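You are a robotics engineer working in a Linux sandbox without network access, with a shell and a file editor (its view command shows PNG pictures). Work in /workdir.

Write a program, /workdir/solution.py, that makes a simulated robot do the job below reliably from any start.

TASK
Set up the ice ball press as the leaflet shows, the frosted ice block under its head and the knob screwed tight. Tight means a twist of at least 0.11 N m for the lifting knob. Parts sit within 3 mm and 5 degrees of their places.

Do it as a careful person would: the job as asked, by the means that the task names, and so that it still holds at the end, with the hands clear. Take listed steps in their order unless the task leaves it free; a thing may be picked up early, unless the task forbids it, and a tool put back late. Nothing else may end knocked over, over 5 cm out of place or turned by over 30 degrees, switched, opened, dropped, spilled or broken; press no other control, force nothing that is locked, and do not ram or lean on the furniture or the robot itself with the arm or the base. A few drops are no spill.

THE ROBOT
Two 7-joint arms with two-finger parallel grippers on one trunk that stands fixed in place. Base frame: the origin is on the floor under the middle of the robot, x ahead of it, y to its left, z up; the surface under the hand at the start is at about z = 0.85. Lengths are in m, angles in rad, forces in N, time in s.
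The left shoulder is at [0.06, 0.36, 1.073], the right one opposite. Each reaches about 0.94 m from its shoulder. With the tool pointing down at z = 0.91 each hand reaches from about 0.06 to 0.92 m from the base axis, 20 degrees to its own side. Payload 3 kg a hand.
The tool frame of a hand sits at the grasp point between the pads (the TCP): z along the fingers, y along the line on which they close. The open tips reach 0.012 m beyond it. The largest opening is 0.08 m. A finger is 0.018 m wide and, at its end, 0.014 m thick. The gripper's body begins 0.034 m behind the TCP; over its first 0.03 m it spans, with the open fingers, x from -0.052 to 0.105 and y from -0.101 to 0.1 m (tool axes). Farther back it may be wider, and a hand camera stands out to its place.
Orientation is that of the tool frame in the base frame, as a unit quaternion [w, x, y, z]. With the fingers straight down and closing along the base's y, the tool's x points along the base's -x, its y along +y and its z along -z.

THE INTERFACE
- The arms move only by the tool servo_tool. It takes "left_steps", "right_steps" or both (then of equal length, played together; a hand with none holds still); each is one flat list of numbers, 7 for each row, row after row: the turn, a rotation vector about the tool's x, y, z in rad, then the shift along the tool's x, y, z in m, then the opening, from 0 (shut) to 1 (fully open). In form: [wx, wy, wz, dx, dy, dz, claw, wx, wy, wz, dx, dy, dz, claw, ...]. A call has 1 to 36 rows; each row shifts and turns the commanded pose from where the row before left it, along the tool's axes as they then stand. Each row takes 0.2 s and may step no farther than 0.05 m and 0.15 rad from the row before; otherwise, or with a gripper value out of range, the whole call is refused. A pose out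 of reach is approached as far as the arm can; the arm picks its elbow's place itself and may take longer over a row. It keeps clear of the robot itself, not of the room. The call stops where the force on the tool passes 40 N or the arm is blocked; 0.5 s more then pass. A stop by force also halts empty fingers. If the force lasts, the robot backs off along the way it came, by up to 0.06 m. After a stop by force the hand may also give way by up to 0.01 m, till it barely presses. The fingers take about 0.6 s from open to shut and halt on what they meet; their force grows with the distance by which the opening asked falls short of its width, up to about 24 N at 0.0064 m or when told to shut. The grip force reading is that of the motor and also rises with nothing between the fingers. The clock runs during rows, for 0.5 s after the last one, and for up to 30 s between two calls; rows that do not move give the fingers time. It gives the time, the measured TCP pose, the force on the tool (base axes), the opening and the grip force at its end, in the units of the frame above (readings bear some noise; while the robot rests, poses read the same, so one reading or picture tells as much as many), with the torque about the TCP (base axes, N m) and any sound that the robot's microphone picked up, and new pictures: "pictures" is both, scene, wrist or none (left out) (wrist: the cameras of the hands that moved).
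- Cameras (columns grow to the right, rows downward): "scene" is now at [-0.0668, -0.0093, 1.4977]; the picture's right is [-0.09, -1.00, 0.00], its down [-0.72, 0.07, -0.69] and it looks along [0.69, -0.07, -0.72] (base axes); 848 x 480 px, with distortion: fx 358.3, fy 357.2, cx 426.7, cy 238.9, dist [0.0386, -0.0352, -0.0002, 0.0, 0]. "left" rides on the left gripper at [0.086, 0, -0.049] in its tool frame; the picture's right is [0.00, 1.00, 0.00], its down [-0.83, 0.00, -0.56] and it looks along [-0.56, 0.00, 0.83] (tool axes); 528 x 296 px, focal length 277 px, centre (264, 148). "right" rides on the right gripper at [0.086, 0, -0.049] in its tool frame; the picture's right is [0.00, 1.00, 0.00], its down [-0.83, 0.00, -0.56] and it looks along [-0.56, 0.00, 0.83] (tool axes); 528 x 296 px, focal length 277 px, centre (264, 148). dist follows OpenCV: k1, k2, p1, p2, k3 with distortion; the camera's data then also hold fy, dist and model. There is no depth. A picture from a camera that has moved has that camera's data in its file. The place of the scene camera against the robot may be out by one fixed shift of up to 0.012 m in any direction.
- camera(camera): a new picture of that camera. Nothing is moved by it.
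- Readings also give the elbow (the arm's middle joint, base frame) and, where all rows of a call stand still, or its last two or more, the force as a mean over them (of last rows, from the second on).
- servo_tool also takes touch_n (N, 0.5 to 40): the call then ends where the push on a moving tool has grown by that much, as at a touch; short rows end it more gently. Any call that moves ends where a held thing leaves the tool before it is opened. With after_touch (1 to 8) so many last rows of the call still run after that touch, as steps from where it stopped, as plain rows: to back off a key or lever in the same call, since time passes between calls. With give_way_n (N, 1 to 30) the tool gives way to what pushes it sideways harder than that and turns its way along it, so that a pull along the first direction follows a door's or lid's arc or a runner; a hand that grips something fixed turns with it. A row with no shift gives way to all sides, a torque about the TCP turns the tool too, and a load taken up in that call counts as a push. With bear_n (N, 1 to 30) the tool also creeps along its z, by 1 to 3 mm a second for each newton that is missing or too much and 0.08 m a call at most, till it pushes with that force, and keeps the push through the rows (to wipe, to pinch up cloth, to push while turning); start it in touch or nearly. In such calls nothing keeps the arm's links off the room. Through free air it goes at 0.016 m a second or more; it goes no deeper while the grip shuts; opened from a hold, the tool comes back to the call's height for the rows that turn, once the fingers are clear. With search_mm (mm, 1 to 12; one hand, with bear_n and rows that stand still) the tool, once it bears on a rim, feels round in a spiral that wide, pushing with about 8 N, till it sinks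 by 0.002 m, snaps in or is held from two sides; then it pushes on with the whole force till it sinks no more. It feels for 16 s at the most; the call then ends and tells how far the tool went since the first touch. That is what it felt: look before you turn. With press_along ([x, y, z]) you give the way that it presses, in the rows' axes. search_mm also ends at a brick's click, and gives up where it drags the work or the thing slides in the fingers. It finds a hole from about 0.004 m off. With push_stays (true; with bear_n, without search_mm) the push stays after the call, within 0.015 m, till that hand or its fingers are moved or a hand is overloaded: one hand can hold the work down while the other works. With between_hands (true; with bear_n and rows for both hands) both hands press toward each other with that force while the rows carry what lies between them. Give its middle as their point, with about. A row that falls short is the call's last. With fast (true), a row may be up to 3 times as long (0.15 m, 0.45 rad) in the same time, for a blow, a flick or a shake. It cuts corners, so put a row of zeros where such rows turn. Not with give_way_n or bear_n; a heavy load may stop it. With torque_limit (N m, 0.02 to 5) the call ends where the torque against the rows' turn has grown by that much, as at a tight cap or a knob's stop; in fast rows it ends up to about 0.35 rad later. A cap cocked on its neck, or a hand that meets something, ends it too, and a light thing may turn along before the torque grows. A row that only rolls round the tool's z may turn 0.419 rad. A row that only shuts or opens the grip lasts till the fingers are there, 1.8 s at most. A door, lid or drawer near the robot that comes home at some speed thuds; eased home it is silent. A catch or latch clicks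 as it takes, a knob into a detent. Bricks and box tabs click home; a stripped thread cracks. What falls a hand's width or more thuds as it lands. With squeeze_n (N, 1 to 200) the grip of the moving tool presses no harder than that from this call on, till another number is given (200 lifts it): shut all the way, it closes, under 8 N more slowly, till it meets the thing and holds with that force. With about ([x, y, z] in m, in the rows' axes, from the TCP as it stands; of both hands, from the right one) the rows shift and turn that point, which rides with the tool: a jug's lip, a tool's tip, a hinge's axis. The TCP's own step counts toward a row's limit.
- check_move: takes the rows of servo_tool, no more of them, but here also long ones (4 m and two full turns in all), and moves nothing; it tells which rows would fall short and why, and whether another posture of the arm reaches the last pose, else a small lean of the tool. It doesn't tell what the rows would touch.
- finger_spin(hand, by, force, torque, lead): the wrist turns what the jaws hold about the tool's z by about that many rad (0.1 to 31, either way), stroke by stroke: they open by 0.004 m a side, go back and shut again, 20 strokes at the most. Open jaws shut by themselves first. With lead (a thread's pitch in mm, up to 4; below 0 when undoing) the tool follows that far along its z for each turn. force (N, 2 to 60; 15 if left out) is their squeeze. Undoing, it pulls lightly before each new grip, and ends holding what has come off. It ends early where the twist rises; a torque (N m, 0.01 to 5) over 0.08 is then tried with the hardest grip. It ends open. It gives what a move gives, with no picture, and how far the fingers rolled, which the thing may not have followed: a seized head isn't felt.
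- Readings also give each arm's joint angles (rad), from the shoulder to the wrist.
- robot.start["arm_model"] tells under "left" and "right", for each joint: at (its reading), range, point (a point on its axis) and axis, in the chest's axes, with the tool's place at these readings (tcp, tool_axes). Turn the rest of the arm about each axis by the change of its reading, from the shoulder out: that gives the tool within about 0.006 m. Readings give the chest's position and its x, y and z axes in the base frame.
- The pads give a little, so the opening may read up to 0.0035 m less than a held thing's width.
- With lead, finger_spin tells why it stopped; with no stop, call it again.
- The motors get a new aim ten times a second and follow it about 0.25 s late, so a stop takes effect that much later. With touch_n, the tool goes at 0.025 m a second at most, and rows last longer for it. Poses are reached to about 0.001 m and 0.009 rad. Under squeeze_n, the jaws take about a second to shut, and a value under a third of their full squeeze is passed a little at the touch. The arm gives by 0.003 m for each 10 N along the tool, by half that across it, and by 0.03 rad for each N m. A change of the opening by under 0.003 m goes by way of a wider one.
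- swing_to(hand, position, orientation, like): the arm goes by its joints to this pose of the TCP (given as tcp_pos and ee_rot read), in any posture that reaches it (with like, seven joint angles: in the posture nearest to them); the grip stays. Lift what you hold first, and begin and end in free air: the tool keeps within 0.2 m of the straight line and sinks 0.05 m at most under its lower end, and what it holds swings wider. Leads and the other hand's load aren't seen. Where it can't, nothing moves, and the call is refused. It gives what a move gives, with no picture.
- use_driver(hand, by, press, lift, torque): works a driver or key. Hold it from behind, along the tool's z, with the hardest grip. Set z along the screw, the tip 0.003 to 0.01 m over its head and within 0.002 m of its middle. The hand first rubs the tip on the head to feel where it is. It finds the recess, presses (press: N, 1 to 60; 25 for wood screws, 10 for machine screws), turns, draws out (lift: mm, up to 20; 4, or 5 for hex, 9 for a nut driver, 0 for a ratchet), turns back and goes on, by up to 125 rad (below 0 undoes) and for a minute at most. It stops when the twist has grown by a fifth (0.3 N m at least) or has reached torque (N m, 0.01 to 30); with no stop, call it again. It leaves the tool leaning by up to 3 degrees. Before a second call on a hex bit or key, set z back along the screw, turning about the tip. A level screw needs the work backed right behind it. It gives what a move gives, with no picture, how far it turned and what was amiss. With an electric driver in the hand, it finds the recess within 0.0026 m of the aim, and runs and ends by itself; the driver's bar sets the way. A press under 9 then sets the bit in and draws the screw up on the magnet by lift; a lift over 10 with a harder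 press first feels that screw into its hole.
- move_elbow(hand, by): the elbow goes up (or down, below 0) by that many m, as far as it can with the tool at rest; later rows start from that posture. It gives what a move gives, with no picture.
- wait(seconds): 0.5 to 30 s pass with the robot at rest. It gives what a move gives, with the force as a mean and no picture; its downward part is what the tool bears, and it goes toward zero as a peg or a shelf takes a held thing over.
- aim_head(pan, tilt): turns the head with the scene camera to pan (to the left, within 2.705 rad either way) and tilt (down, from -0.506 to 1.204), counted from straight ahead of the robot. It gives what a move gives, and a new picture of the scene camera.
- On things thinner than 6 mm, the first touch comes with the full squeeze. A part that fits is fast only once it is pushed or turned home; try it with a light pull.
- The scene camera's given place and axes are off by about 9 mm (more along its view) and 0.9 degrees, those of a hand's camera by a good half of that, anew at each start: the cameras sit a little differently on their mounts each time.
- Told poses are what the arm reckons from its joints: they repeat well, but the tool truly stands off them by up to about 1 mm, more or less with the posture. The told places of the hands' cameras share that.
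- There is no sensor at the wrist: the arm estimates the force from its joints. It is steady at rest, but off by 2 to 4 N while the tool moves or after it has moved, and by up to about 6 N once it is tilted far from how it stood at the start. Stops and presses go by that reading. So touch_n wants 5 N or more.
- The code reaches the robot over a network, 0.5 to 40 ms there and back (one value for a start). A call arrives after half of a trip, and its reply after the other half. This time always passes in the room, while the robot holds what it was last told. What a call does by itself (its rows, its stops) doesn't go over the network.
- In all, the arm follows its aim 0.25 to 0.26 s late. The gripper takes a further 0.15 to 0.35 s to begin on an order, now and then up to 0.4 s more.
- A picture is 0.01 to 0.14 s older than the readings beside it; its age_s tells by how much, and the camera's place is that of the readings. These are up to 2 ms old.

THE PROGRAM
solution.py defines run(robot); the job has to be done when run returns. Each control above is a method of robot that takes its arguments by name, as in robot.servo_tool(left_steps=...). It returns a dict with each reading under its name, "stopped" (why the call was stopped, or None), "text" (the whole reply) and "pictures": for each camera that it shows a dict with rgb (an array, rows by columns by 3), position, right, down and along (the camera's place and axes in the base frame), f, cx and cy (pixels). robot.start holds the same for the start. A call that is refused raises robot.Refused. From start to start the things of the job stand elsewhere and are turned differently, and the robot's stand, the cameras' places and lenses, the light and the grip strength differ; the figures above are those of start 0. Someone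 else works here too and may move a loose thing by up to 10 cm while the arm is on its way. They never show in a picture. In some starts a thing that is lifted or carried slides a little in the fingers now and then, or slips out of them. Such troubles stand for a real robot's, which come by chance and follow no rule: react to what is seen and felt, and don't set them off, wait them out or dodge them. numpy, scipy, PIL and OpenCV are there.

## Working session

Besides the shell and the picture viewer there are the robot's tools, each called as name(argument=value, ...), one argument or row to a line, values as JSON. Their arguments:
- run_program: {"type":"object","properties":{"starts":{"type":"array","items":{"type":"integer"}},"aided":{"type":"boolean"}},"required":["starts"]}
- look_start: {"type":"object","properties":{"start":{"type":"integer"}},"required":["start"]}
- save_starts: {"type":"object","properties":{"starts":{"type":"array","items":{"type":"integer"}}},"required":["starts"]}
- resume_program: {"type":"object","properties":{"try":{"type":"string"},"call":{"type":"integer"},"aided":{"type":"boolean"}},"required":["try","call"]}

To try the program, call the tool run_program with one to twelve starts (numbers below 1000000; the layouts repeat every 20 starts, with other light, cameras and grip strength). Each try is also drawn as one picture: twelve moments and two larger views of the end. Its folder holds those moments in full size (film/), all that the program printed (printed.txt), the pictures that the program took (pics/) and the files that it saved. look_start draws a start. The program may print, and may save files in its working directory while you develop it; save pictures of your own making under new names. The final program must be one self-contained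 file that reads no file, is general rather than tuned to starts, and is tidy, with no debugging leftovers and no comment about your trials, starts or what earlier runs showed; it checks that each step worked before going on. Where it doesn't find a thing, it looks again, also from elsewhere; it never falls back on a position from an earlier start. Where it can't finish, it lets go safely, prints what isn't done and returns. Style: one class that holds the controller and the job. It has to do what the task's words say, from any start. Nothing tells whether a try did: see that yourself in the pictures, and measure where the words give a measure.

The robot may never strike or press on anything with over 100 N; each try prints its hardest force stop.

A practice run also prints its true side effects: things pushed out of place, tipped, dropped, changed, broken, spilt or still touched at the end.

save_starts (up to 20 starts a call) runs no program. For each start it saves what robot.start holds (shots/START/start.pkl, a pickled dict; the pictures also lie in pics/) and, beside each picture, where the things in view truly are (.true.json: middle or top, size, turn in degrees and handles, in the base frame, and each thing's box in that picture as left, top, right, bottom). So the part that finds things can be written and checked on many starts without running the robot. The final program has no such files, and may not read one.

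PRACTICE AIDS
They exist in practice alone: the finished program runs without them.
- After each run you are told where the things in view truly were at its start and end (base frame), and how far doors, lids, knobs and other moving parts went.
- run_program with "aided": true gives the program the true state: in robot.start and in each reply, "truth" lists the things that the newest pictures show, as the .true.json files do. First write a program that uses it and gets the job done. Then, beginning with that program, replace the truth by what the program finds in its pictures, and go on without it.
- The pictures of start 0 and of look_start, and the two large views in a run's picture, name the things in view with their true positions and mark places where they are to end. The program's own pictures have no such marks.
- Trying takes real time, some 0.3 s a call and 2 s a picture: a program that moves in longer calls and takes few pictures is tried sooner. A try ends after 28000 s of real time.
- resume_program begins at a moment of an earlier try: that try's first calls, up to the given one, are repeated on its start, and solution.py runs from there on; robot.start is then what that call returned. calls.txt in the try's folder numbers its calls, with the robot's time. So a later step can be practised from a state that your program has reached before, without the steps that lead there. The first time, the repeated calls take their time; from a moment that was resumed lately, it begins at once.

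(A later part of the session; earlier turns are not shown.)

```bash
cd /workdir && wc -l p*.py devtail.py && cat p5_ctl.py
```

```text
  131 p1_geom.py
  117 p2_parts.py
  188 p3_see.py
  145 p4_find.py
  145 p4b_fallen.py
  450 p5_ctl.py
  502 p5_v2.py
  340 p6_job.py
   60 devtail.py
 2078 total


# ---------------------------------------------------------------- the robot and its job

HANDS = {"left": 1, "right": -1}
STEPS = ("rod 1", "rod 2", "ice", "head", "knob")
TABLE = 0.85
TIGHTENING = 0.25        # N m, safely over the 0.11 that counts as tight
TROUBLES = 14            # how many failed steps the job puts up with
PROBES = ((0, 0), (0, 0), (0.0015, 0), (-0.0015, 0), (0, 0.0012), (0, -0.0012), (0.003, 0), (-0.003, 0))


def kind(key):
    return key.split()[0]


def azimuth(hand, position):
    """The direction from a hand's shoulder to a point."""
    return np.arctan2(position[1] - 0.36 * HANDS[hand], position[0] - 0.06)


def wrist_turn(hand, T):
    """How far a hand pose turns the last joint from the middle of its range."""
    return wrapped(heading(T) - azimuth(hand, T[:3, 3]) + 0.78 * HANDS[hand])


def between(hand, a, b, share):
    """The hand pose part of the way from a to b, turning the way that the wrist can."""
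    turns = [wrist_turn(hand, T) + azimuth(hand, T[:3, 3]) for T in (a, b)]
    swing = turns[1] - turns[0]
    unswung = pose(axes=turn((0, 0, -swing)) @ b[:3, :3])
    axes = turn((0, 0, share * swing)) @ a[:3, :3] @ turn(share * turn_between(a, unswung))
    return pose(a[:3, 3] + share * (b[:3, 3] - a[:3, 3]), axes)


def aimed_at(point, yaw, pitch, distance):
    """The hand pose from which the hand's camera looks straight at a point."""
    T = hand_pose((0, 0, 0), yaw, pitch)
    lens = T @ CAMERA
    return shifted(T, point - distance * lens[:3, 2] - lens[:3, 3])


def depth_below(cloud, T):
    """How far points given in the tool's axes reach below the TCP."""
    return -(cloud @ T[2, :3]).min()


def righting_grasps(name, T, table):
    """Grasps of a fallen part, with their costs and the pitch of the hand that sets it down.

    That pitch stands the part up or brings it a quarter turn nearer to that. At a higher cost
    it only lays the part flat, for one that leans or is hemmed in.
    """
    middle, axis = placed(T, MIDDLES[name]), T[:3, 2]
    across, goal, either_end = np.cross(UP, axis), axis, name in ("rod", "ice")
    if name == "head" and abs(T[2, 1]) > 0.7:
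        across, goal, either_end = axis, T[:3, 0], True
    elif name == "head" or abs(axis[2]) > 0.9:
        across = T[:3, 1]
        if axis[2] < -0.6 and not either_end:
            goal, either_end = T[:3, 0], True
    cloud = placed(T, CLOUDS[name])
    leaning = name == "rod" and abs(axis[2]) > 0.01
    length = ROD_LENGTH / 2 - 0.007 if name == "rod" else 0.008
    for yaw in np.arctan2(-across[0], across[1]) + np.array([0, np.pi]):
        toward = hand_pose(middle, yaw)[:3, 0]
        up = -goal if either_end and goal @ toward < 0 else goal
        swing = np.arctan2(up @ toward, up[2])
        swings = [(swing - np.sign(swing) * np.pi / 2, 40.0)] * (abs(swing) > 1)
        if not leaning:
            swings += [(swing - np.sign(swing) * share * RIGHTS_ITSELF[name], 3 * share) for share in (0, 0.5, 1)]
        for pitch, offset in lattice(np.arange(-0.55, 1.06, 0.05), np.arange(-length, length + 1e-6, 0.004)):
            grasp = hand_pose(middle + offset * (up if name == "rod" else toward), yaw, pitch)
            tips, body = depth_below(FINGER_CORNERS, grasp), depth_below(HAND_CORNERS, grasp)
            lowest = max(table + max(tips + 0.0007, body + 0.004), cloud[:, 2].max() - 0.024)
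            lift = max(lowest - grasp[2, 3], 0) if name != "rod" else max(table + tips + 0.0007 - grasp[2, 3], 0.003)
            grasp = raised(grasp, lift)
            if (name != "head" and lift > tips - 0.0035) or grasp[2, 3] - body < table + 0.004:
                continue
            held = placed(inverse(grasp), cloud)
            for swing, cost in swings:
                release = hand_pose(middle, yaw, pitch + swing)
                room = depth_below(held, release) - depth_below(HAND_CORNERS, release)
                if room > 0.004 and gap(HAND_BOXES, np.eye(4), held) > 0.004:
                    cost += ((20 if name == "rod" else 2) * pitch ** 2 + 3 * (offset / length) ** 2
                             + (max(0.015 - room, 0) / 0.005) ** 2)
                    yield cost, grasp, pitch + swing


class IceBallPress:
    """The controller of both arms, and the steps of the job. A step that fails raises
    RuntimeError; the job then puts things in order and goes on from where it stands."""

    def __init__(self, robot):
        self.robot = robot
        self.reading = robot.start
        self.aim = {hand: self.tool(hand) for hand in HANDS}
        self.opening = {hand: FULL_OPENING for hand in HANDS}
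        self.held = {hand: None for hand in HANDS}
        self.mount = {camera: np.eye(4) for camera in ("scene", *HANDS)}
        self.calibrated = False
        self.table = TABLE
        self.things = {}         # the poses of all things whose place is known
        self.seated = {}         # for parts that sit in the holder or the base: in which
        self.last_seen = {}
        self.tight = False

    # ------------------------------------------------------------ moving

    def tool(self, hand):
        w, x, y, z = self.reading[hand + "_ee_rot"]
        return pose(self.reading[hand + "_tcp_pos"], Rotation.from_quat([x, y, z, w]).as_matrix())

    def width(self, hand):
        return self.reading[hand + "_grip_width"]

    def rows(self, hand, poses):
        rows = []
        for a, b in zip([self.aim[hand]] + poses, poses):
            rows += [*turn_between(a, b), *placed(inverse(a), b[:3, 3]), self.opening[hand] / FULL_OPENING]
        return {hand + "_steps": [round(float(value), 7) for value in rows]}

    def in_reach(self, hand, *targets):
        poses = [self.aim[hand]]
        for T in targets:
            poses += [between(hand, poses[-1], T, 0.5), T]
        return "every row is in reach" in self.robot.check_move(**self.rows(hand, poses[1:]))["text"]

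    def servo(self, hand, poses, **options):
        """Takes the hand through the poses; tells why it was stopped, if it was."""
        for first in range(0, len(poses), 36):
            batch = poses[first:first + 36]
            self.reading = self.robot.servo_tool(**self.rows(hand, batch), **options)
            stopped, there = self.reading["stopped"], self.tool(hand)
            short = (np.linalg.norm(there[:3, 3] - batch[-1][:3, 3]) > 0.004
                     or np.linalg.norm(turn_between(there, batch[-1])) > 0.05)
            self.aim[hand] = there if stopped or short else batch[-1]
            self.check_hold(hand)
            if stopped or short:
                return stopped
        return None

    def move(self, hand, target, **options):
        """A straight move with a gentle start and stop."""
        start = self.aim[hand]
        distance = np.linalg.norm(target[:3, 3] - start[:3, 3])
        angle = 2 * np.linalg.norm(turn_between(start, between(hand, start, target, 0.5)))
        if "touch_n" in options:
            count = int(max(distance / 0.004, angle / 0.05)) + 1
            shares = np.arange(1, count + 1) / count
        else:
            count = int(max(distance / (0.02 if self.held[hand] else 0.03), angle / 0.08)) + 1
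            shares = np.arange(1, count + 1) / count
            shares = shares * shares * (3 - 2 * shares)
        return self.servo(hand, [between(hand, start, target, s) for s in shares], **options)

    def go(self, hand, target):
        """A move through free air, which has to arrive."""
        for _ in range(2):
            stopped = self.move(hand, target)
            if stopped:
                break
            if np.allclose(self.aim[hand], target, atol=0.006):
                return
        raise RuntimeError(f"the {hand} hand did not get through ({stopped})")

    def settle(self, hand, target, point=(0, 0, 0), tolerance=0.0004):
        """Trims the aim till a point of the tool stands where the target pose has it."""
        for _ in range(8):
            miss = placed(target, point) - placed(self.tool(hand), point)
            lean = turn_between(self.tool(hand), target)
            lean *= np.linalg.norm(lean) > 0.014
            if np.linalg.norm(miss[:2]) < tolerance and abs(miss[2]) < 0.001 and not lean.any():
                return
            self.move(hand, shifted(self.aim[hand] @ pose(axes=turn(0.7 * lean)), 0.7 * miss))

    def close_in(self, hand, target):
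        """Brings the open fingers round a thing, by touch."""
        for _ in range(2):
            if not self.move(hand, target, touch_n=7):
                return self.settle(hand, target, tolerance=0.0007)
            left = np.linalg.norm(self.tool(hand)[:3, 3] - target[:3, 3])
            self.go(hand, nudged(self.aim[hand], (0, 0, -0.001 if left < 0.003 else -0.008, 0, 0, 0)))
            if left < 0.003:
                return None
        raise RuntimeError(f"the {hand} hand met something on its way down")

    def set_jaws(self, hand, opening):
        self.opening[hand] = opening
        self.servo(hand, [self.aim[hand]] * 2)

    def check_hold(self, hand):
        load = self.held[hand]
        if load and self.width(hand) < load.width - 0.005:
            self.held[hand] = None
            self.last_seen[load.key] = self.tool(hand)
            raise RuntimeError(f"the {load.key} slipped out of the fingers")

    def load_cloud(self, hand):
        load = self.held[hand]
        return placed(inverse(load.grip), CLOUDS[kind(load.key)])

    def clearances(self, hand, T, opening, skip=()):
        """The gaps between each thing and the hand, with its load, at pose T."""
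        boxes = HAND_BOXES + finger_boxes(opening)
        if self.held[hand]:
            cloud = self.load_cloud(hand)
            boxes = boxes + [np.c_[cloud.min(0), cloud.max(0)]]
        return np.array([gap(boxes, T, placed(at, CLOUDS[kind(key)]))
                         for key, at in self.things.items() if key not in skip] or [1.0])

    def strain(self, hand, T, opening, skip=()):
        """How unsuitable a hand pose is: near things, far out, or near the wrist's limit."""
        gaps = self.clearances(hand, T, opening, skip)
        near = np.sum((np.maximum(0.02 - gaps, 0) / 0.004) ** 2) + 100 * (gaps.min() < 0)
        reach = np.hypot(T[0, 3] - 0.06, T[1, 3] - 0.36 * HANDS[hand])
        corners = placed(T, [(0, 0.1, -0.034), (0, -0.1, -0.034), (0.105, 0, -0.037), (0, 0, -0.3)])
        aside = np.maximum(np.abs(placed(inverse(self.things["leaflet"]), corners)[:, 0]) - 0.27, 0)
        low = corners[:, 2] < self.table + np.array([0.075, 0.075, 0.075, 0.29])
        return (near + aside[low] @ np.array([60, 60, 60, 300])[low] + 2 * reach
                + (max(reach - 0.72, 0) / 0.02) ** 2
                + (max(abs(wrist_turn(hand, T)) - 2.2, 0) / 0.08) ** 2
                + 0.25 * wrapped(heading(T) + 0.3 * HANDS[hand]) ** 2)

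    def travel(self, hand, target):
        """Goes to a pose above the things: straight if the way is free, else over them."""
        start, opening = self.aim[hand], self.width(hand)
        needed = np.minimum(0.025, np.minimum(self.clearances(hand, start, opening),
                                              self.clearances(hand, target, opening)) - 0.002)

        def free(a, b):
            return all((self.clearances(hand, between(hand, a, b, share), opening) > needed).all()
                       for share in np.linspace(0, 1, int(apart(a, b) / 0.03) + 10))

        lowest = self.table + 0.13
        if self.held[hand]:
            lowest = self.table + 0.065 + max(depth_below(self.load_cloud(hand), T) for T in (start, target))
        if apart(start, target) < 0.03 and np.linalg.norm(turn_between(start, target)[:2]) < 0.1:
            lowest = self.table
        for height in np.arange(lowest, lowest + 0.3, 0.02):
            a, b = (raised(T, max(height - T[2, 3], 0)) for T in (start, target))
            if free(a, b):
                break
        for T in (a, b, target):
            if not np.allclose(T, self.aim[hand], atol=1e-4):
                self.go(hand, T)

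    def park(self, hand):
        spot = hand_pose((0.38, 0.33 * HANDS[hand], 1.17), 0)
        if apart(self.aim[hand], spot) > 0.02:
            self.travel(hand, spot)

    def make_room(self, hand):
        for other in HANDS:
            if other != hand:
                self.park(other)

    def hand_for(self, T):
        """Gets the hand ready that is best placed to look at a pose."""
        hand = "left" if T[1, 3] > 0 else "right"
        self.make_room(hand)
        self.set_jaws(hand, FULL_OPENING)
        return hand

    # ------------------------------------------------------------ looking

    def look(self, camera):
        self.reading = self.robot.wait(seconds=0.5)
        view = make_view(self.robot.camera(camera=camera)["pictures"][camera])
        view.hand = camera
        if camera in HANDS:
            self.check_hold(camera)
            view.tool = pose(self.tool(camera)[:3, 3], view.told[:3, :3] @ CAMERA[:3, :3].T)
            view.told, view.opening = view.tool @ CAMERA, self.width(camera)
        view.camera = view.told @ self.mount[camera]
        return view

    def look_at(self, hand, point, angles, distance):
        """Looks at a point from the most suitable of some (yaw, pitch)."""
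        def cost(T, farther):
            eye = (T @ CAMERA)[:3, 3]
            hidden = sum(behind(body, at, eye, point[None] + 0.02 * (eye - point) / distance, 0.0)[0]
                         for key, at in self.things.items() if apart(at, pose(point)) > 0.04
                         for body in SHAPES[kind(key)].solids)
            return self.strain(hand, T, FULL_OPENING) + 8 * hidden + 60 * farther

        options = [(aimed_at(point, yaw, pitch, distance + farther), farther)
                   for yaw, pitch in angles for farther in (0, 0.03, 0.06, 0.11)]
        for T, _ in sorted(options, key=lambda option: cost(*option)):
            if self.clearances(hand, T, FULL_OPENING).min() > 0.012 and self.in_reach(hand, T):
                self.travel(hand, T)
                return self.cover(self.look(hand))
        raise RuntimeError("there is no room to look")

    def cover(self, view, *wanted):
        """Notes in a view all that may hide the wanted things."""
        covering = dict(self.things)
        view.covers = []
        if view.hand in HANDS:
            view.covers = [(box(*sides), view.tool) for sides in finger_boxes(view.opening)]
            load = self.held[view.hand]
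            if load:
                covering[load.key] = view.tool @ inverse(load.grip)
        view.covers += [(body, T) for key, T in covering.items() if key not in wanted
                        for body in SHAPES[kind(key)].solids]
        return view

    def note(self, key, T):
        """Records where a thing stands; what sits in it goes along."""
        before = self.things.get(key)
        if before is not None and SYMMETRY[kind(key)]:
            twist = yaw_of(before) - yaw_of(T)
            T = T @ upright(0, 0, 0, twist - wrapped(twist, SYMMETRY[kind(key)]))
        for rider, support in self.seated.items():
            if support == key:
                self.things[rider] = T @ inverse(before) @ self.things[rider]
        self.things[key] = T

    def forget(self, key):
        self.seated.pop(key, None)
        if key in self.things:
            self.last_seen[key] = self.things.pop(key)

    def survey(self, names):
        """Finds standing things with the head's camera, with both hands out of the way."""
        for hand in HANDS:
            self.park(hand)
        names = list(names)
        for pan, tilt in ((None, None), (0.0, 0.85), (0.2, 0.75), (-0.2, 0.95)):
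            if pan is not None:
                self.reading = self.robot.aim_head(pan=pan, tilt=tilt)
            view = self.look("scene")
            for name in list(names):
                if name == "leaflet":
                    T = search(view, name, self.table, within_reach)
                elif "leaflet" in self.things:
                    T = self.search_surface(view, name)
                else:
                    break
                if T is not None:
                    self.note(name, T)
                    names.remove(name)
            if not names:
                break
        if set(names) - set(STEPS):
            raise RuntimeError("cannot find the " + ", ".join(names))
        return view

    def search_surface(self, view, name):
        return search(view, name, self.table, lambda T: before_leaflet(view, self.things["leaflet"], T))

    def sight(self, view, key, radius=0.012):
        """Measures a standing thing in a hand's picture, where it was or anywhere in view."""
        name = kind(key)
        self.cover(view, key)
        T, score = refine(view, name, self.things[key], radius, 0.15)
        if score < 0.8 and name != "rod" and key not in self.seated:
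            view.covers = [(body, at) for body, at in view.covers if at is view.tool]
            elsewhere = self.search_surface(view, name)
            if elsewhere is not None and credit(view, name, elsewhere) > score:
                T, score = elsewhere, credit(view, name, elsewhere)
        if score >= GOOD:
            self.note(key, T)
        return score >= GOOD

    def inspect(self, name):
        """Measures the base or the holder from its long side; returns the picture."""
        for _ in range(3):
            T = self.things[name]
            angles = [(yaw_of(T) + side + bias, 0) for side in (np.pi / 2, -np.pi / 2) for bias in (0, 0.4, -0.4)]
            view = self.look_at(self.hand_for(T), placed(T, (0, 0, 0.07)), angles, 0.23)
            if not self.sight(view, name):
                self.survey([name])
            elif apart(T, self.things[name]) < 0.01:
                return view
        raise RuntimeError(f"cannot make out the {name}")

    def calibrate(self, hand):
        """Finds how the hand's camera sits on its mount, from views round the press base."""
        self.make_room(hand)
        views = []
        for yaw, pitch, distance in ((0, 0, 0.24), (-0.8, 0, 0.17), (0, 0.25, 0.18),
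                                     (0.3, -0.25, 0.19), (1.1, 0, 0.17)):
            point = placed(self.things["base"], (0, 0, BLOCK_TOP))
            for farther in np.arange(0, 0.15, 0.01):
                T = aimed_at(point, -HANDS[hand] * yaw, pitch, distance + farther)
                if self.clearances(hand, T, FULL_OPENING).min() > (0.02 if views else 0.05):
                    break
            self.travel(hand, T)
            view = self.look(hand)
            view.rough = True
            if not self.sight(view, "base", 0.02 if views else 0.04):
                raise RuntimeError("cannot make out the base from near by")
            views.append((self.cover(view, "base"), self.things["base"]))
            self.note("base", levelled(self.things["base"], self.table))
        self.mount[hand], base = fit_mount(views, self.table, 0.001 if hand == "left" else 0)
        self.table = base[2, 3]
        self.note("base", base)

    def take_stock(self):
        """Finds all things, and makes the cameras agree on where they are."""
        self.seated = {}
        view = self.survey(("leaflet", "base", "holder", "ice", "head", "knob"))
        seen = dict(self.things)
        for rod in STEPS[:2]:
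            self.things[rod], self.seated[rod] = self.slot_of(rod), "holder"
        self.calibrate("left")
        shift = self.things["base"][:3, 3] - seen.pop("base")[:3, 3]
        if np.linalg.norm(shift) > 0.045:
            raise RuntimeError("the base is not where it was first seen")
        self.mount["scene"] = inverse(view.told) @ shifted(view.camera, shift)
        for key, T in seen.items():
            if key not in self.seated:
                self.note(key, shifted(T, shift))
        self.calibrate("right")
        self.calibrated = True

    def locate(self, key):
        """Finds a lost part, however it has come to rest."""
        name, leaflet = kind(key), self.things["leaflet"]
        if name == "rod":
            view = self.inspect("holder")
            if credit(self.cover(view), name, fit([view], SHAPES[name], self.slot_of(key), SNUG)) > 0.7:
                self.things[key], self.seated[key] = self.slot_of(key), "holder"
                return
        centre = leaflet @ pose((0, -0.16, 0))
        last = self.last_seen.get(key, centre)
        for T, yaw in ((last, 0.0), (centre, 0.8), (centre, -0.8), (last, 2.2), (last, -2.2)):
            hand = self.hand_for(T)
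            angles = [(yaw + bias, 0.2) for bias in (0, 0.3, -0.3, 0.6, -0.6)]
            view = self.look_at(hand, levelled(T, self.table)[:3, 3], angles, 0.33)
            for guess in suspects(view, name, leaflet):
                found = self.examine(name, guess)
                if found is not None:
                    self.things[key] = found
                    return
        raise RuntimeError(f"cannot find the {key}")

    def examine(self, name, guess):
        """The pose of a part from two near views of where it seems to be, or None."""
        hand, point = self.hand_for(guess), placed(guess, MIDDLES[name])
        lying_rod = name == "rod" and tilt_of(guess) > 0.1
        yaws = heading(guess) + np.array([0.5, -0.5]) * np.pi if lying_rod else np.arange(-3, 3, 0.5)
        views = [self.look_at(hand, point, [(yaw + bias, 0.05) for yaw in yaws for bias in (0, 0.25, -0.25)], 0.21)]
        yaw = heading(views[0].tool)
        angles = [(yaw, 0.7)] + [(yaw + np.pi + bias, pitch) for bias in (0, 0.4, -0.4) for pitch in (0.1, 0.4)]
        angles += [(yaw + side, 0.05) for side in (1.5, -1.5) if not lying_rod]
        views.append(self.look_at(hand, point, angles, 0.21))
        return resolve_rod(views, guess, self.table) if name == "rod" else resolve_part(views, name, guess)
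```

```bash
cd /workdir && cat p6_job.py && cat devtail.py build.sh brief.sh t12.py
```

```text
    # ------------------------------------------------------------ taking and letting go

    def variants(self, name, T):
        """The poses that a part's symmetry makes equal to T."""
        step = SYMMETRY[name] or np.pi / 12
        return [T @ upright(0, 0, 0, yaw) for yaw in np.arange(0, 2 * np.pi - 0.01, step)]

    def plan_grasp(self, key, hands, grip):
        """The best hand, and the variant of the part's pose that it takes square on."""
        name = kind(key)
        options = [(hand, T) for hand in hands for T in self.variants(name, self.things[key])]
        return min(options, key=lambda option: self.strain(
            option[0], option[1] @ grip, GRIPS[name].opening, skip=(key,)))

    def reach_for(self, key):
        """Looks at a part from above till it is sure of its place, and goes down round it."""
        name = kind(key)
        landmark = "holder" if self.seated.get(key) == "holder" else key
        grip = hand_pose((0, 0, GRIPS[name].height), 0)
        hand, T = self.plan_grasp(key, HANDS, grip)
        self.make_room(hand)
        self.set_jaws(hand, GRIPS[name].opening)
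        for _ in range(6):
            before = T @ grip
            self.travel(hand, raised(before, 0.04 if name == "rod" else 0.07))
            if not self.sight(self.look(hand), landmark):
                self.forget(key)
                raise RuntimeError(f"the {key} is not where it was")
            hand, T = self.plan_grasp(key, [hand], grip)
            if apart(before, T @ grip) < 0.004 and abs(wrapped(heading(before) - heading(T @ grip))) < 0.3:
                break
        else:
            raise RuntimeError(f"cannot get a steady sight of the {key}")
        self.close_in(hand, T @ grip)
        view = self.cover(self.look(hand), key)
        seen = fit([view], SHAPES[name], T, (0.002, 0.002, 0, 0, 0, 0.02))
        if credit(view, name, seen) < 0.5 or apart(seen, T) > 0.004:
            raise RuntimeError(f"the {key} is no longer between the fingers")
        grip[::2, 3] = placed(inverse(T), self.tool(hand)[:3, 3])[::2]
        return hand, grip

    def grasp(self, hand, key, grip, widths):
        """Shuts the jaws on a part that has to measure between two widths."""
        self.set_jaws(hand, 0.0)
        self.forget(key)
        if not widths[0] < self.width(hand) < widths[1]:
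            raise RuntimeError(f"the fingers missed the {key}")
        self.held[hand] = Record(key=key, grip=grip, width=self.width(hand), fallen=False)

    def let_go(self, hand):
        """Opens the fingers, notes where the part stays, and draws the hand up from it."""
        load, self.held[hand] = self.held[hand], None
        if load:
            self.things[load.key] = self.tool(hand) @ inverse(load.grip)
        self.set_jaws(hand, min(self.width(hand) + 0.02, FULL_OPENING))
        self.go(hand, raised(self.aim[hand], 0.07))

    def gauge(self, view, height_known=False):
        """Measures how the part sits in the fingers, where it may have slid."""
        load = self.held[view.hand]
        name = kind(load.key)
        self.cover(view, load.key)
        spread = (0, 0.0003, 0, 0.002, 0.005, 0) if name == "rod" else (0.0007, 0.0005, 0, 0, 0, 0.005)
        stayed = fit([view], SHAPES[name], view.tool @ inverse(load.grip), spread, (3, 2.5), load.grip)
        slid = in_fingers(view, name, load.grip, height_known)
        merits = [foot_credit(view, name, T) + credit(view, name, T) for T in (stayed, slid)]
        if merits[1] > max(merits[0] + 0.25, 1.3):
            load.grip = inverse(slid) @ view.tool
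        elif merits[0] > 1.3:
            load.grip = inverse(stayed) @ view.tool
        return merits

    # ------------------------------------------------------------ putting things right

    def set_down(self, hand, pitch):
        """Puts the held part on a clear spot of the table, with the hand at this pitch."""
        height = depth_below(self.load_cloud(hand), hand_pose((0, 0, 0), 0, pitch))
        spots = placed(levelled(self.things["leaflet"], self.table),
                       lattice(np.arange(-0.18, 0.19, 0.03), np.arange(-0.25, -0.06, 0.03), [height]))
        others = np.vstack([placed(T, CLOUDS[kind(key)]) for key, T in self.things.items()])
        others = others[others[:, 2] < self.table + 0.08, :2]
        costs = [(max(0.09 - np.linalg.norm(others - spot[:2], axis=1).min(), 0) / 0.01) ** 2
                 + 8 * apart(pose(spot), self.aim[hand]) for spot in spots]
        options = [(costs[k], hand_pose(spots[k], yaw, pitch))
                   for k in np.argsort(costs)[:16] for yaw in np.arange(-3, 3.2, 0.4)]
        options.sort(key=lambda option: option[0] + self.strain(hand, option[1], self.width(hand) + 0.02))
        for _, T in options[:40]:
            if self.in_reach(hand, raised(self.aim[hand], 0.08), raised(T, 0.08), T):
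                break
        else:
            raise RuntimeError(f"there is no place to put the {self.held[hand].key} down")
        self.travel(hand, raised(T, 0.015))
        self.settle(hand, raised(T, 0.015), tolerance=0.003)
        self.move(hand, raised(self.aim[hand], -0.025), touch_n=5)
        self.let_go(hand)

    def stand_up(self, key):
        """Turns a fallen part towards standing, on a clear spot."""
        name, T = kind(key), self.things[key]
        grasps = sorted(righting_grasps(name, T, self.table), key=lambda option: option[0])
        cheapest = {}
        for option in grasps:
            cheapest.setdefault(option[1].tobytes(), option)
        openings = (0.026, 0.017) if name == "rod" else (GRIPS[name].opening,)
        options = [(cost + self.strain(hand, grasp, opening, (key,)) - 300 * opening, hand, grasp, pitch, opening)
                   for cost, grasp, pitch in cheapest.values() for hand in HANDS for opening in openings]
        for _, hand, grasp, pitch, opening in sorted(options, key=lambda option: option[0])[:40]:
            back = nudged(grasp, (0, 0, -0.06, 0, 0, 0))
            self.make_room(hand)
            if self.in_reach(hand, raised(back, 0.08), back, grasp):
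                break
        else:
            raise RuntimeError(f"cannot get at the fallen {key}")
        self.set_jaws(hand, opening)
        self.travel(hand, back)
        self.close_in(hand, grasp)
        there = self.tool(hand)
        extent = np.ptp(placed(inverse(grasp) @ T, CLOUDS[name])[:, 1])
        self.grasp(hand, key, inverse(T) @ there, (0.65 * extent, extent + 0.004))
        self.held[hand].fallen = True
        self.go(hand, raised(self.aim[hand], 0.03))
        self.set_down(hand, pitch + pitch_of(there) - pitch_of(grasp))
        left = self.things[key]
        if name in ("rod", "ice") and tilt_of(left) > np.pi / 2:
            left = left @ pose(2 * MIDDLES[name], turn((np.pi, 0, 0)))
        self.things[key] = levelled(left, self.table)
        if tilt_of(left) > 0.4:
            self.forget(key)

    def put_in_order(self):
        """After a failed step: frees the hands, and checks what has been built so far."""
        for hand in HANDS:
            self.aim[hand] = self.tool(hand)
            load = self.held[hand]
            if load:
                self.go(hand, raised(self.aim[hand], 0.06))
                upright_pitch = pitch_of(load.grip)
                self.set_down(hand, pitch_of(self.aim[hand]) if load.fallen else upright_pitch)
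                self.forget(load.key)
            elif self.aim[hand][2, 3] < self.table + 0.2:
                self.let_go(hand)
            else:
                self.set_jaws(hand, FULL_OPENING)
        if self.calibrated:
            view = self.inspect("base")
            done = [key for key in STEPS if self.seated.get(key) == "base"]
            for key in STEPS[3:] if "head" in done else STEPS[:len(done) + 1]:
                if self.seated.get(key) != "holder" and not self.in_place(view, key) and key in done:
                    self.forget(key)

    # ------------------------------------------------------------ the steps of the leaflet

    def slot_of(self, rod):
        return self.things["holder"] @ pose((HOLDER_SPAN if rod == "rod 1" else -HOLDER_SPAN, 0, HOLDER_FOOT))

    def seat_of(self, key):
        """Where a part belongs, and how far above that it first meets the press."""
        base = self.things["base"]
        head = SEAT + ICE_HEIGHT - HEAD_RECESS
        if key == "ice":
            return base @ pose((0, 0, SEAT)), BLOCK_TOP - SEAT
        if key == "head":
            return base @ pose((0, 0, head)), HOLE_FOOT + ROD_LENGTH - head
        if key == "knob":
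            x, y, _ = placed(self.things["head"], (0, 0, HEAD_HEIGHT))
            return upright(x, y, base[2, 3] + head + HEAD_HEIGHT, yaw_of(base)), STUD_TOP - HEAD_HEIGHT
        side = 1 if key == "rod 1" else -1
        return base @ pose((side * HOLE_SPAN, 0, HOLE_FOOT)), BLOCK_TOP - HOLE_FOOT

    def in_place(self, view, key):
        """Whether a picture shows a part in its seat; if so, that is recorded."""
        if key == "knob" and self.seated.get("head") != "base":
            return False
        name, seat = kind(key), self.seat_of(key)[0]
        self.cover(view, key)
        heights = np.arange(0, 0.011, 0.001) if name == "knob" else [0.0]
        yaws = np.linspace(-0.2, 0.2, 5) if name == "knob" else np.linspace(-0.08, 0.08, 5)
        line = np.linspace(-0.002, 0.002, 5)
        T = best_match([view], SHAPES[name], [seat @ upright(0, 0, 0, yaw) for yaw in yaws],
                       lattice(line, line, heights), 1.0)
        T = fit([view], SHAPES[name], T, (0.001, 0.001, 0.002, 0.01, 0.01, 0.05 * bool(SYMMETRY[name])), (4, 2.5, 2.5))
        rise = T[2, 3] - seat[2, 3]
        self.last_check = (key, credit(view, name, T), inverse(seat) @ T)
        if credit(view, name, T) < GOOD or apart(T, seat) > 0.004 or rise > (0.012 if name == "knob" else 0.0025):
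            return False
        self.things[key], self.seated[key] = T if SYMMETRY[name] else seat, "base"
        return True

    def insert(self, hand):
        """Carries the held part over its place and lowers it by touch till it sits."""
        load = self.held[hand]
        key, name = load.key, kind(load.key)
        entry = self.seat_of(key)[1]
        landmark = "head" if name == "knob" else "base"
        highest = {"rod": 0.01, "ice": 0.0016, "head": 0.0025, "knob": 0.0095}[name]

        def over(height, yaw):
            return self.seat_of(key)[0] @ upright(0, 0, height, yaw) @ load.grip

        def lower():
            self.move(hand, raised(self.aim[hand], -entry - 0.014), touch_n=6)
            return (self.tool(hand) @ inverse(load.grip))[2, 3] - self.seat_of(key)[0][2, 3]

        for _ in range(4):
            yaw = min((0, np.pi) if name in ("ice", "head") else (np.pi / 2, -np.pi / 2),
                      key=lambda yaw: self.strain(hand, over(entry + 0.1, yaw), self.width(hand)))
            before = self.things[landmark]
            self.travel(hand, over(0.115 if name == "ice" else entry + 0.028, yaw))
            view = self.look(hand)
            if not self.sight(view, landmark):
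                raise RuntimeError("cannot make out the press")
            self.gauge(view)
            if apart(before, self.things[landmark]) < 0.004:
                break
        for attempt, probe in enumerate(PROBES):
            target = nudged(over(entry + 0.005, yaw), (*probe, 0, 0, 0, 0))
            if name == "ice" and attempt == 0:
                self.go(hand, over(0.1, yaw))
            self.go(hand, target)
            self.settle(hand, target, inverse(load.grip)[:3, 3])
            height = lower()
            if height > highest and name in ("head", "knob") and attempt > 0:
                self.servo(hand, [self.aim[hand]] * 2, bear_n=8, search_mm=3)
                self.aim[hand] = self.tool(hand)
                height = lower()
            self.last_height = height
            print(key, "height", round(height * 1000, 1))
            if height < highest:
                return
            stood_on_top = name in ("rod", "head") and height > entry + 0.001
            if stood_on_top:
                load.grip = raised(load.grip, height - entry)
            self.go(hand, over(entry + 0.028, yaw))
            self.gauge(self.look(hand), stood_on_top)
        raise RuntimeError(f"the {key} does not go in")

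    def screw_down(self, hand):
        """Turns the knob that rests on its stud till the twist says that it is tight."""
        self.held[hand] = None
        self.things["knob"] = self.seat_of("knob")[0]
        for _ in range(4):
            self.reading = self.robot.finger_spin(hand=hand, by=25, lead=THREAD_PITCH, torque=TIGHTENING)
            self.aim[hand] = self.tool(hand)
            if self.reading["stopped"]:
                break
        stopped = self.reading["stopped"] or ""
        self.let_go(hand)
        view = self.look(hand)
        if not (self.in_place(view, "head") and self.in_place(view, "knob")):
            self.forget("knob")
            raise RuntimeError("the knob is not on its stud")
        gap_left = self.things["knob"][2, 3] - self.seat_of("knob")[0][2, 3]
        self.tight = gap_left < 0.003 and ("rose to the torque" in stopped or "too hard" in stopped)
        if not self.tight:
            raise RuntimeError("the knob is not tight yet")

    def fit_part(self, key):
        """One step: takes a part from wherever it is and puts it in its place."""
        name = kind(key)
        for _ in range(5):
            if key not in self.things:
                self.locate(key)
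            if tilt_of(self.things[key]) < 0.4:
                break
            self.stand_up(key)
        hand, grip = self.reach_for(key)
        self.grasp(hand, key, grip, GRIPS[name].width + np.array([-0.003, 0.003]))
        self.go(hand, raised(self.aim[hand], 0.04 if name == "rod" else 0.02))
        self.insert(hand)
        if key == "knob":
            return self.screw_down(hand)
        self.let_go(hand)
        if not self.in_place(self.look(hand), key):
            self.forget(key)
            raise RuntimeError(f"the {key} is not in its place")
        return None

    def square_head(self):
        """Tightening drags the head round in its play; this sets it straight again."""
        grip = hand_pose((0, 0, HEAD_HEIGHT + 0.003), 0)
        for attempt in range(4):
            seat, head = self.seat_of("head")[0], self.things["head"]
            twist = wrapped(yaw_of(head) - yaw_of(seat), np.pi)
            if attempt and abs(twist) < 0.04 and apart(head, seat) < 0.0018:
                return
            if attempt:
                head = upright(*head[:2, 3], seat[2, 3], yaw_of(head))
                hand, T = min(((hand, T) for hand in HANDS for T in self.variants("head", head)),
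                              key=lambda option: self.strain(option[0], option[1] @ grip, FULL_OPENING, self.seated))
                self.make_room(hand)
                self.set_jaws(hand, FULL_OPENING)
                self.travel(hand, raised(T @ grip, 0.06))
                self.close_in(hand, T @ grip)
                self.set_jaws(hand, 0.0)
                back = shifted(T @ upright(0, 0, 0, -1.4 * twist), 1.3 * (seat - head)[:3, 3])
                self.move(hand, back @ grip, touch_n=15)
                self.let_go(hand)
            view = self.inspect("base")
            if not (self.in_place(view, "head") and self.in_place(view, "knob")):
                raise RuntimeError("the press does not look as it should")

    def work(self):
        if not self.calibrated:
            self.take_stock()
        for key in STEPS:
            if self.seated.get(key) != "base":
                self.fit_part(key)
        if not self.tight:
            self.screw_down(self.reach_for("knob")[0])
        self.square_head()
        for hand in HANDS:
            self.park(hand)

    def give_up(self):
        """Lets go safely and tells what is left to do."""
        try:
            self.put_in_order()
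            for hand in HANDS:
                self.park(hand)
        except (RuntimeError, self.robot.Refused) as trouble:
            print("Trouble:", trouble)
        left = [f"the {key} is not in place" for key in STEPS if self.seated.get(key) != "base"]
        left += ["the knob is not tight"] * (not self.tight)
        print("Not done:", "; ".join(left) or "the last check of the press")

    def run(self):
        for troubles in range(TROUBLES):
            try:
                if troubles:
                    self.put_in_order()
                self.work()
                print("The press is set up and the knob is tight.")
                return
            except (RuntimeError, self.robot.Refused) as trouble:
                print("Trouble:", trouble)
        self.give_up()


def run(robot):
    IceBallPress(robot).run()


# ---- development logging (not part of the final program)
import pickle as _pk, traceback as _tb
_NAMES={'ice press base':'base','guide rod':'rod','frosted ice block':'ice','press head':'head','lifting knob':'knob','rod holder':'holder'}
_out=open('dev.txt','w'); _pics=[]; _state={'truth':None,'n':0,'prev':{}}
_print=print
def print(*a): 
    _out.write(' '.join(str(x) for x in a)+'\n'); _out.flush()
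def _mm(v): return np.round(np.array(v)*1000,1).tolist()
class _Robot:
    def __init__(s,r): s._r=r; s.start=r.start; s.Refused=r.Refused
    def __getattr__(s,n):
        def f(**kw):
            r=getattr(s._r,n)(**kw); _state['n']+=1
            extra=[x[:150] for x in r['text'].split('\n') if not x.startswith(('left','right','chest','head','time','taken','fingers rolled','strokes')) and 'changed by as much' not in x]
            if extra: print('  [%d %s t=%s]'%(_state['n'],n,r.get('time')),extra)
            if n=='camera':
                _state['truth']=r.get('truth'); _pics.append(dict(call=_state['n'],hand=kw['camera'],pic=r['pictures'][kw['camera']],truth=r.get('truth'),read=_state.get('read'),fits=[],tag=''))
            else: _state['read']={k:v for k,v in r.items() if k not in ('pictures','truth','text')}
            return r
        return f
def _vs(name,T):
    c=[t for t in _state['truth'] or [] if _NAMES.get(t['name'])==name]
    if not c: return ''
    mid=placed(T,(0,0,{'base':.028,'rod':.055,'ice':.022,'head':.0265,'knob':.015,'holder':.015}[name]))
    t=min(c,key=lambda t:np.linalg.norm(mid-t['centre']))
    dy=np.degrees(wrapped(yaw_of(T)-np.radians(t['yaw']+90*(name=='holder')),SYMMETRY[name])) if SYMMETRY[name] else 0
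    return 'err %s %.1f tilt %.1f/%s'%(_mm(mid-t['centre']),dy,np.degrees(tilt_of(T)),t['tilt'])
def _wrap(name,after):
    f=getattr(IceBallPress,name)
    def g(self,*a,**k):
        r=f(self,*a,**k); after(self,r,*a); return r
    setattr(IceBallPress,name,g)
def _look(s,v,cam): _pics[-1].update(told=v.told,camera=v.camera,things=dict(s.things),tool=getattr(v,'tool',None),opening=getattr(v,'opening',None),held=s.held.get(cam) and (s.held[cam].key,s.held[cam].grip.copy()))
def _sight(s,ok,v,name,*a):
    T=s.things[name]; s.cover(v,name); _pics[-1]['fits'].append((name,T)); _pics[-1]['tag']+=' sight '+name
    print('#%d'%(len(_pics)-1),v.hand[0],'sight',name,ok,'%.2f'%credit(v,kind(name),T),_vs(kind(name),T))
def _intool(name,v):
    c=[t for t in _state['truth'] or [] if _NAMES.get(t['name'])==name]
    if not c: return ''
    t=min(c,key=lambda t:np.linalg.norm(v.tool[:3,3]-t['centre']))
    return 'true in tool %s tilt %s'%(_mm(placed(inverse(v.tool),t['centre'])),t['tilt'])
def _gauge(s,r,v,*a):
    l=s.held[v.hand]; T=v.tool@inverse(l.grip); _pics[-1]['fits'].append((l.key,T)); _pics[-1]['tag']+=' gauge '+l.key; s.cover(v,l.key)
    print('#%d'%(len(_pics)-1),v.hand[0],'gauge',l.key,'%.2f'%credit(v,kind(l.key),T),np.round(r,2).tolist(),_vs(kind(l.key),T),_intool(kind(l.key),v))
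def _true(name): return [(t['centre'],t['tilt']) for t in _state['truth'] or [] if _NAMES.get(t['name'])==name]
def _inp(s,ok,v,key):
    k,c,D=s.last_check; print('#%d'%(len(_pics)-1),'in_place',key,ok,'%.2f'%c,_mm(D[:3,3]),'%.1f'%np.degrees(yaw_of(D)))
def _exam(s,T,name,guess):
    print('#%d'%(len(_pics)-1),'examine',name,'guess',_mm(placed(guess,MIDDLES[name])),'->',T is not None and _vs(name,T),'truth',_true(name))
    for p in _pics[-2:]: p['fits'].append((name,T if T is not None else guess)); p['guess']=guess; p['tag']+=' examine'
_wrap('in_place',_inp); _wrap('examine',_exam)
_wrap('set_down',lambda s,r,h,p:print('set down',h,'pitch %.2f'%p,'yaw %.2f'%heading(s.aim[h]),_mm(s.aim[h][:3,3]),'elbow',s.reading[h+'_elbow']))
_wrap('look',_look); _wrap('sight',_sight); _wrap('gauge',_gauge)
_wrap('calibrate',lambda s,r,h:print('calibrated',h,_mm(s.mount[h][:3,3]),'table',_mm(s.table),_vs('base',s.things['base'])))
def run(robot):
    try: IceBallPress(_Robot(robot)).run()
    except Exception: print(_tb.format_exc()[-700:]); _print('EXC',_tb.format_exc()[-150:])
    finally: _pk.dump(_pics,open('log.pkl','wb'))
cd /workdir; cat p1_geom.py p2_parts.py p3_see.py p4_find.py p4b_fallen.py p5_ctl.py p6_job.py > solution.py
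[ "$1" = dev ] && cat devtail.py $2 >> solution.py
python3 -c "exec(open('solution.py').read())"; rm -f dev.txt
# brief.sh RUN : dev logs without routine lines
for d in runs/$1_*; do echo "== $d"; grep -v -E "sight (base|holder|ice|head|knob) True (0\.[89]|1\.0)|^None|twist at the wrist|^calibrated|the tool touched|^ +(File|self|return|raise|~|\^)|^[~^]" $d/dev.txt | cut -c1-${2:-170}; done
exec(open('/workdir/dev.py').read()); exec(open('/workdir/p5_ctl.py').read())
q=np.pi/2
for name,side in (('rod',(q,0,0)),('rod',(q-.3,0,0)),('ice',(q,0,0)),('knob',(q,0,0)),('knob',(np.pi,0,0)),('head',(q,0,0)),('head',(0,q,0)),('head',(np.pi-.3,0,0))):
    T=pose((.5,0,0),turn((0,0,.4))@turn(side)); T=raised(T,.85-placed(T,CLOUDS[name])[:,2].min())
    t0=time.time(); o=sorted(righting_grasps(name,T,.85),key=lambda o:o[0]); c,g,p=o[0]
    after=hand_pose((0,0,0),0,p)@inverse(inverse(T)@g)
    print(name,np.round(side,1),len(o),len({x[1].tobytes() for x in o}),'cost %.1f pitch %.2f -> %.2f'%(c,pitch_of(g),p),'tcp',placed(inverse(T),g[:3,3]).round(3),'z %.4f'%g[2,3],'tilt after %.0f'%np.degrees(tilt_of(after)),'%.1fs'%(time.time()-t0))
```

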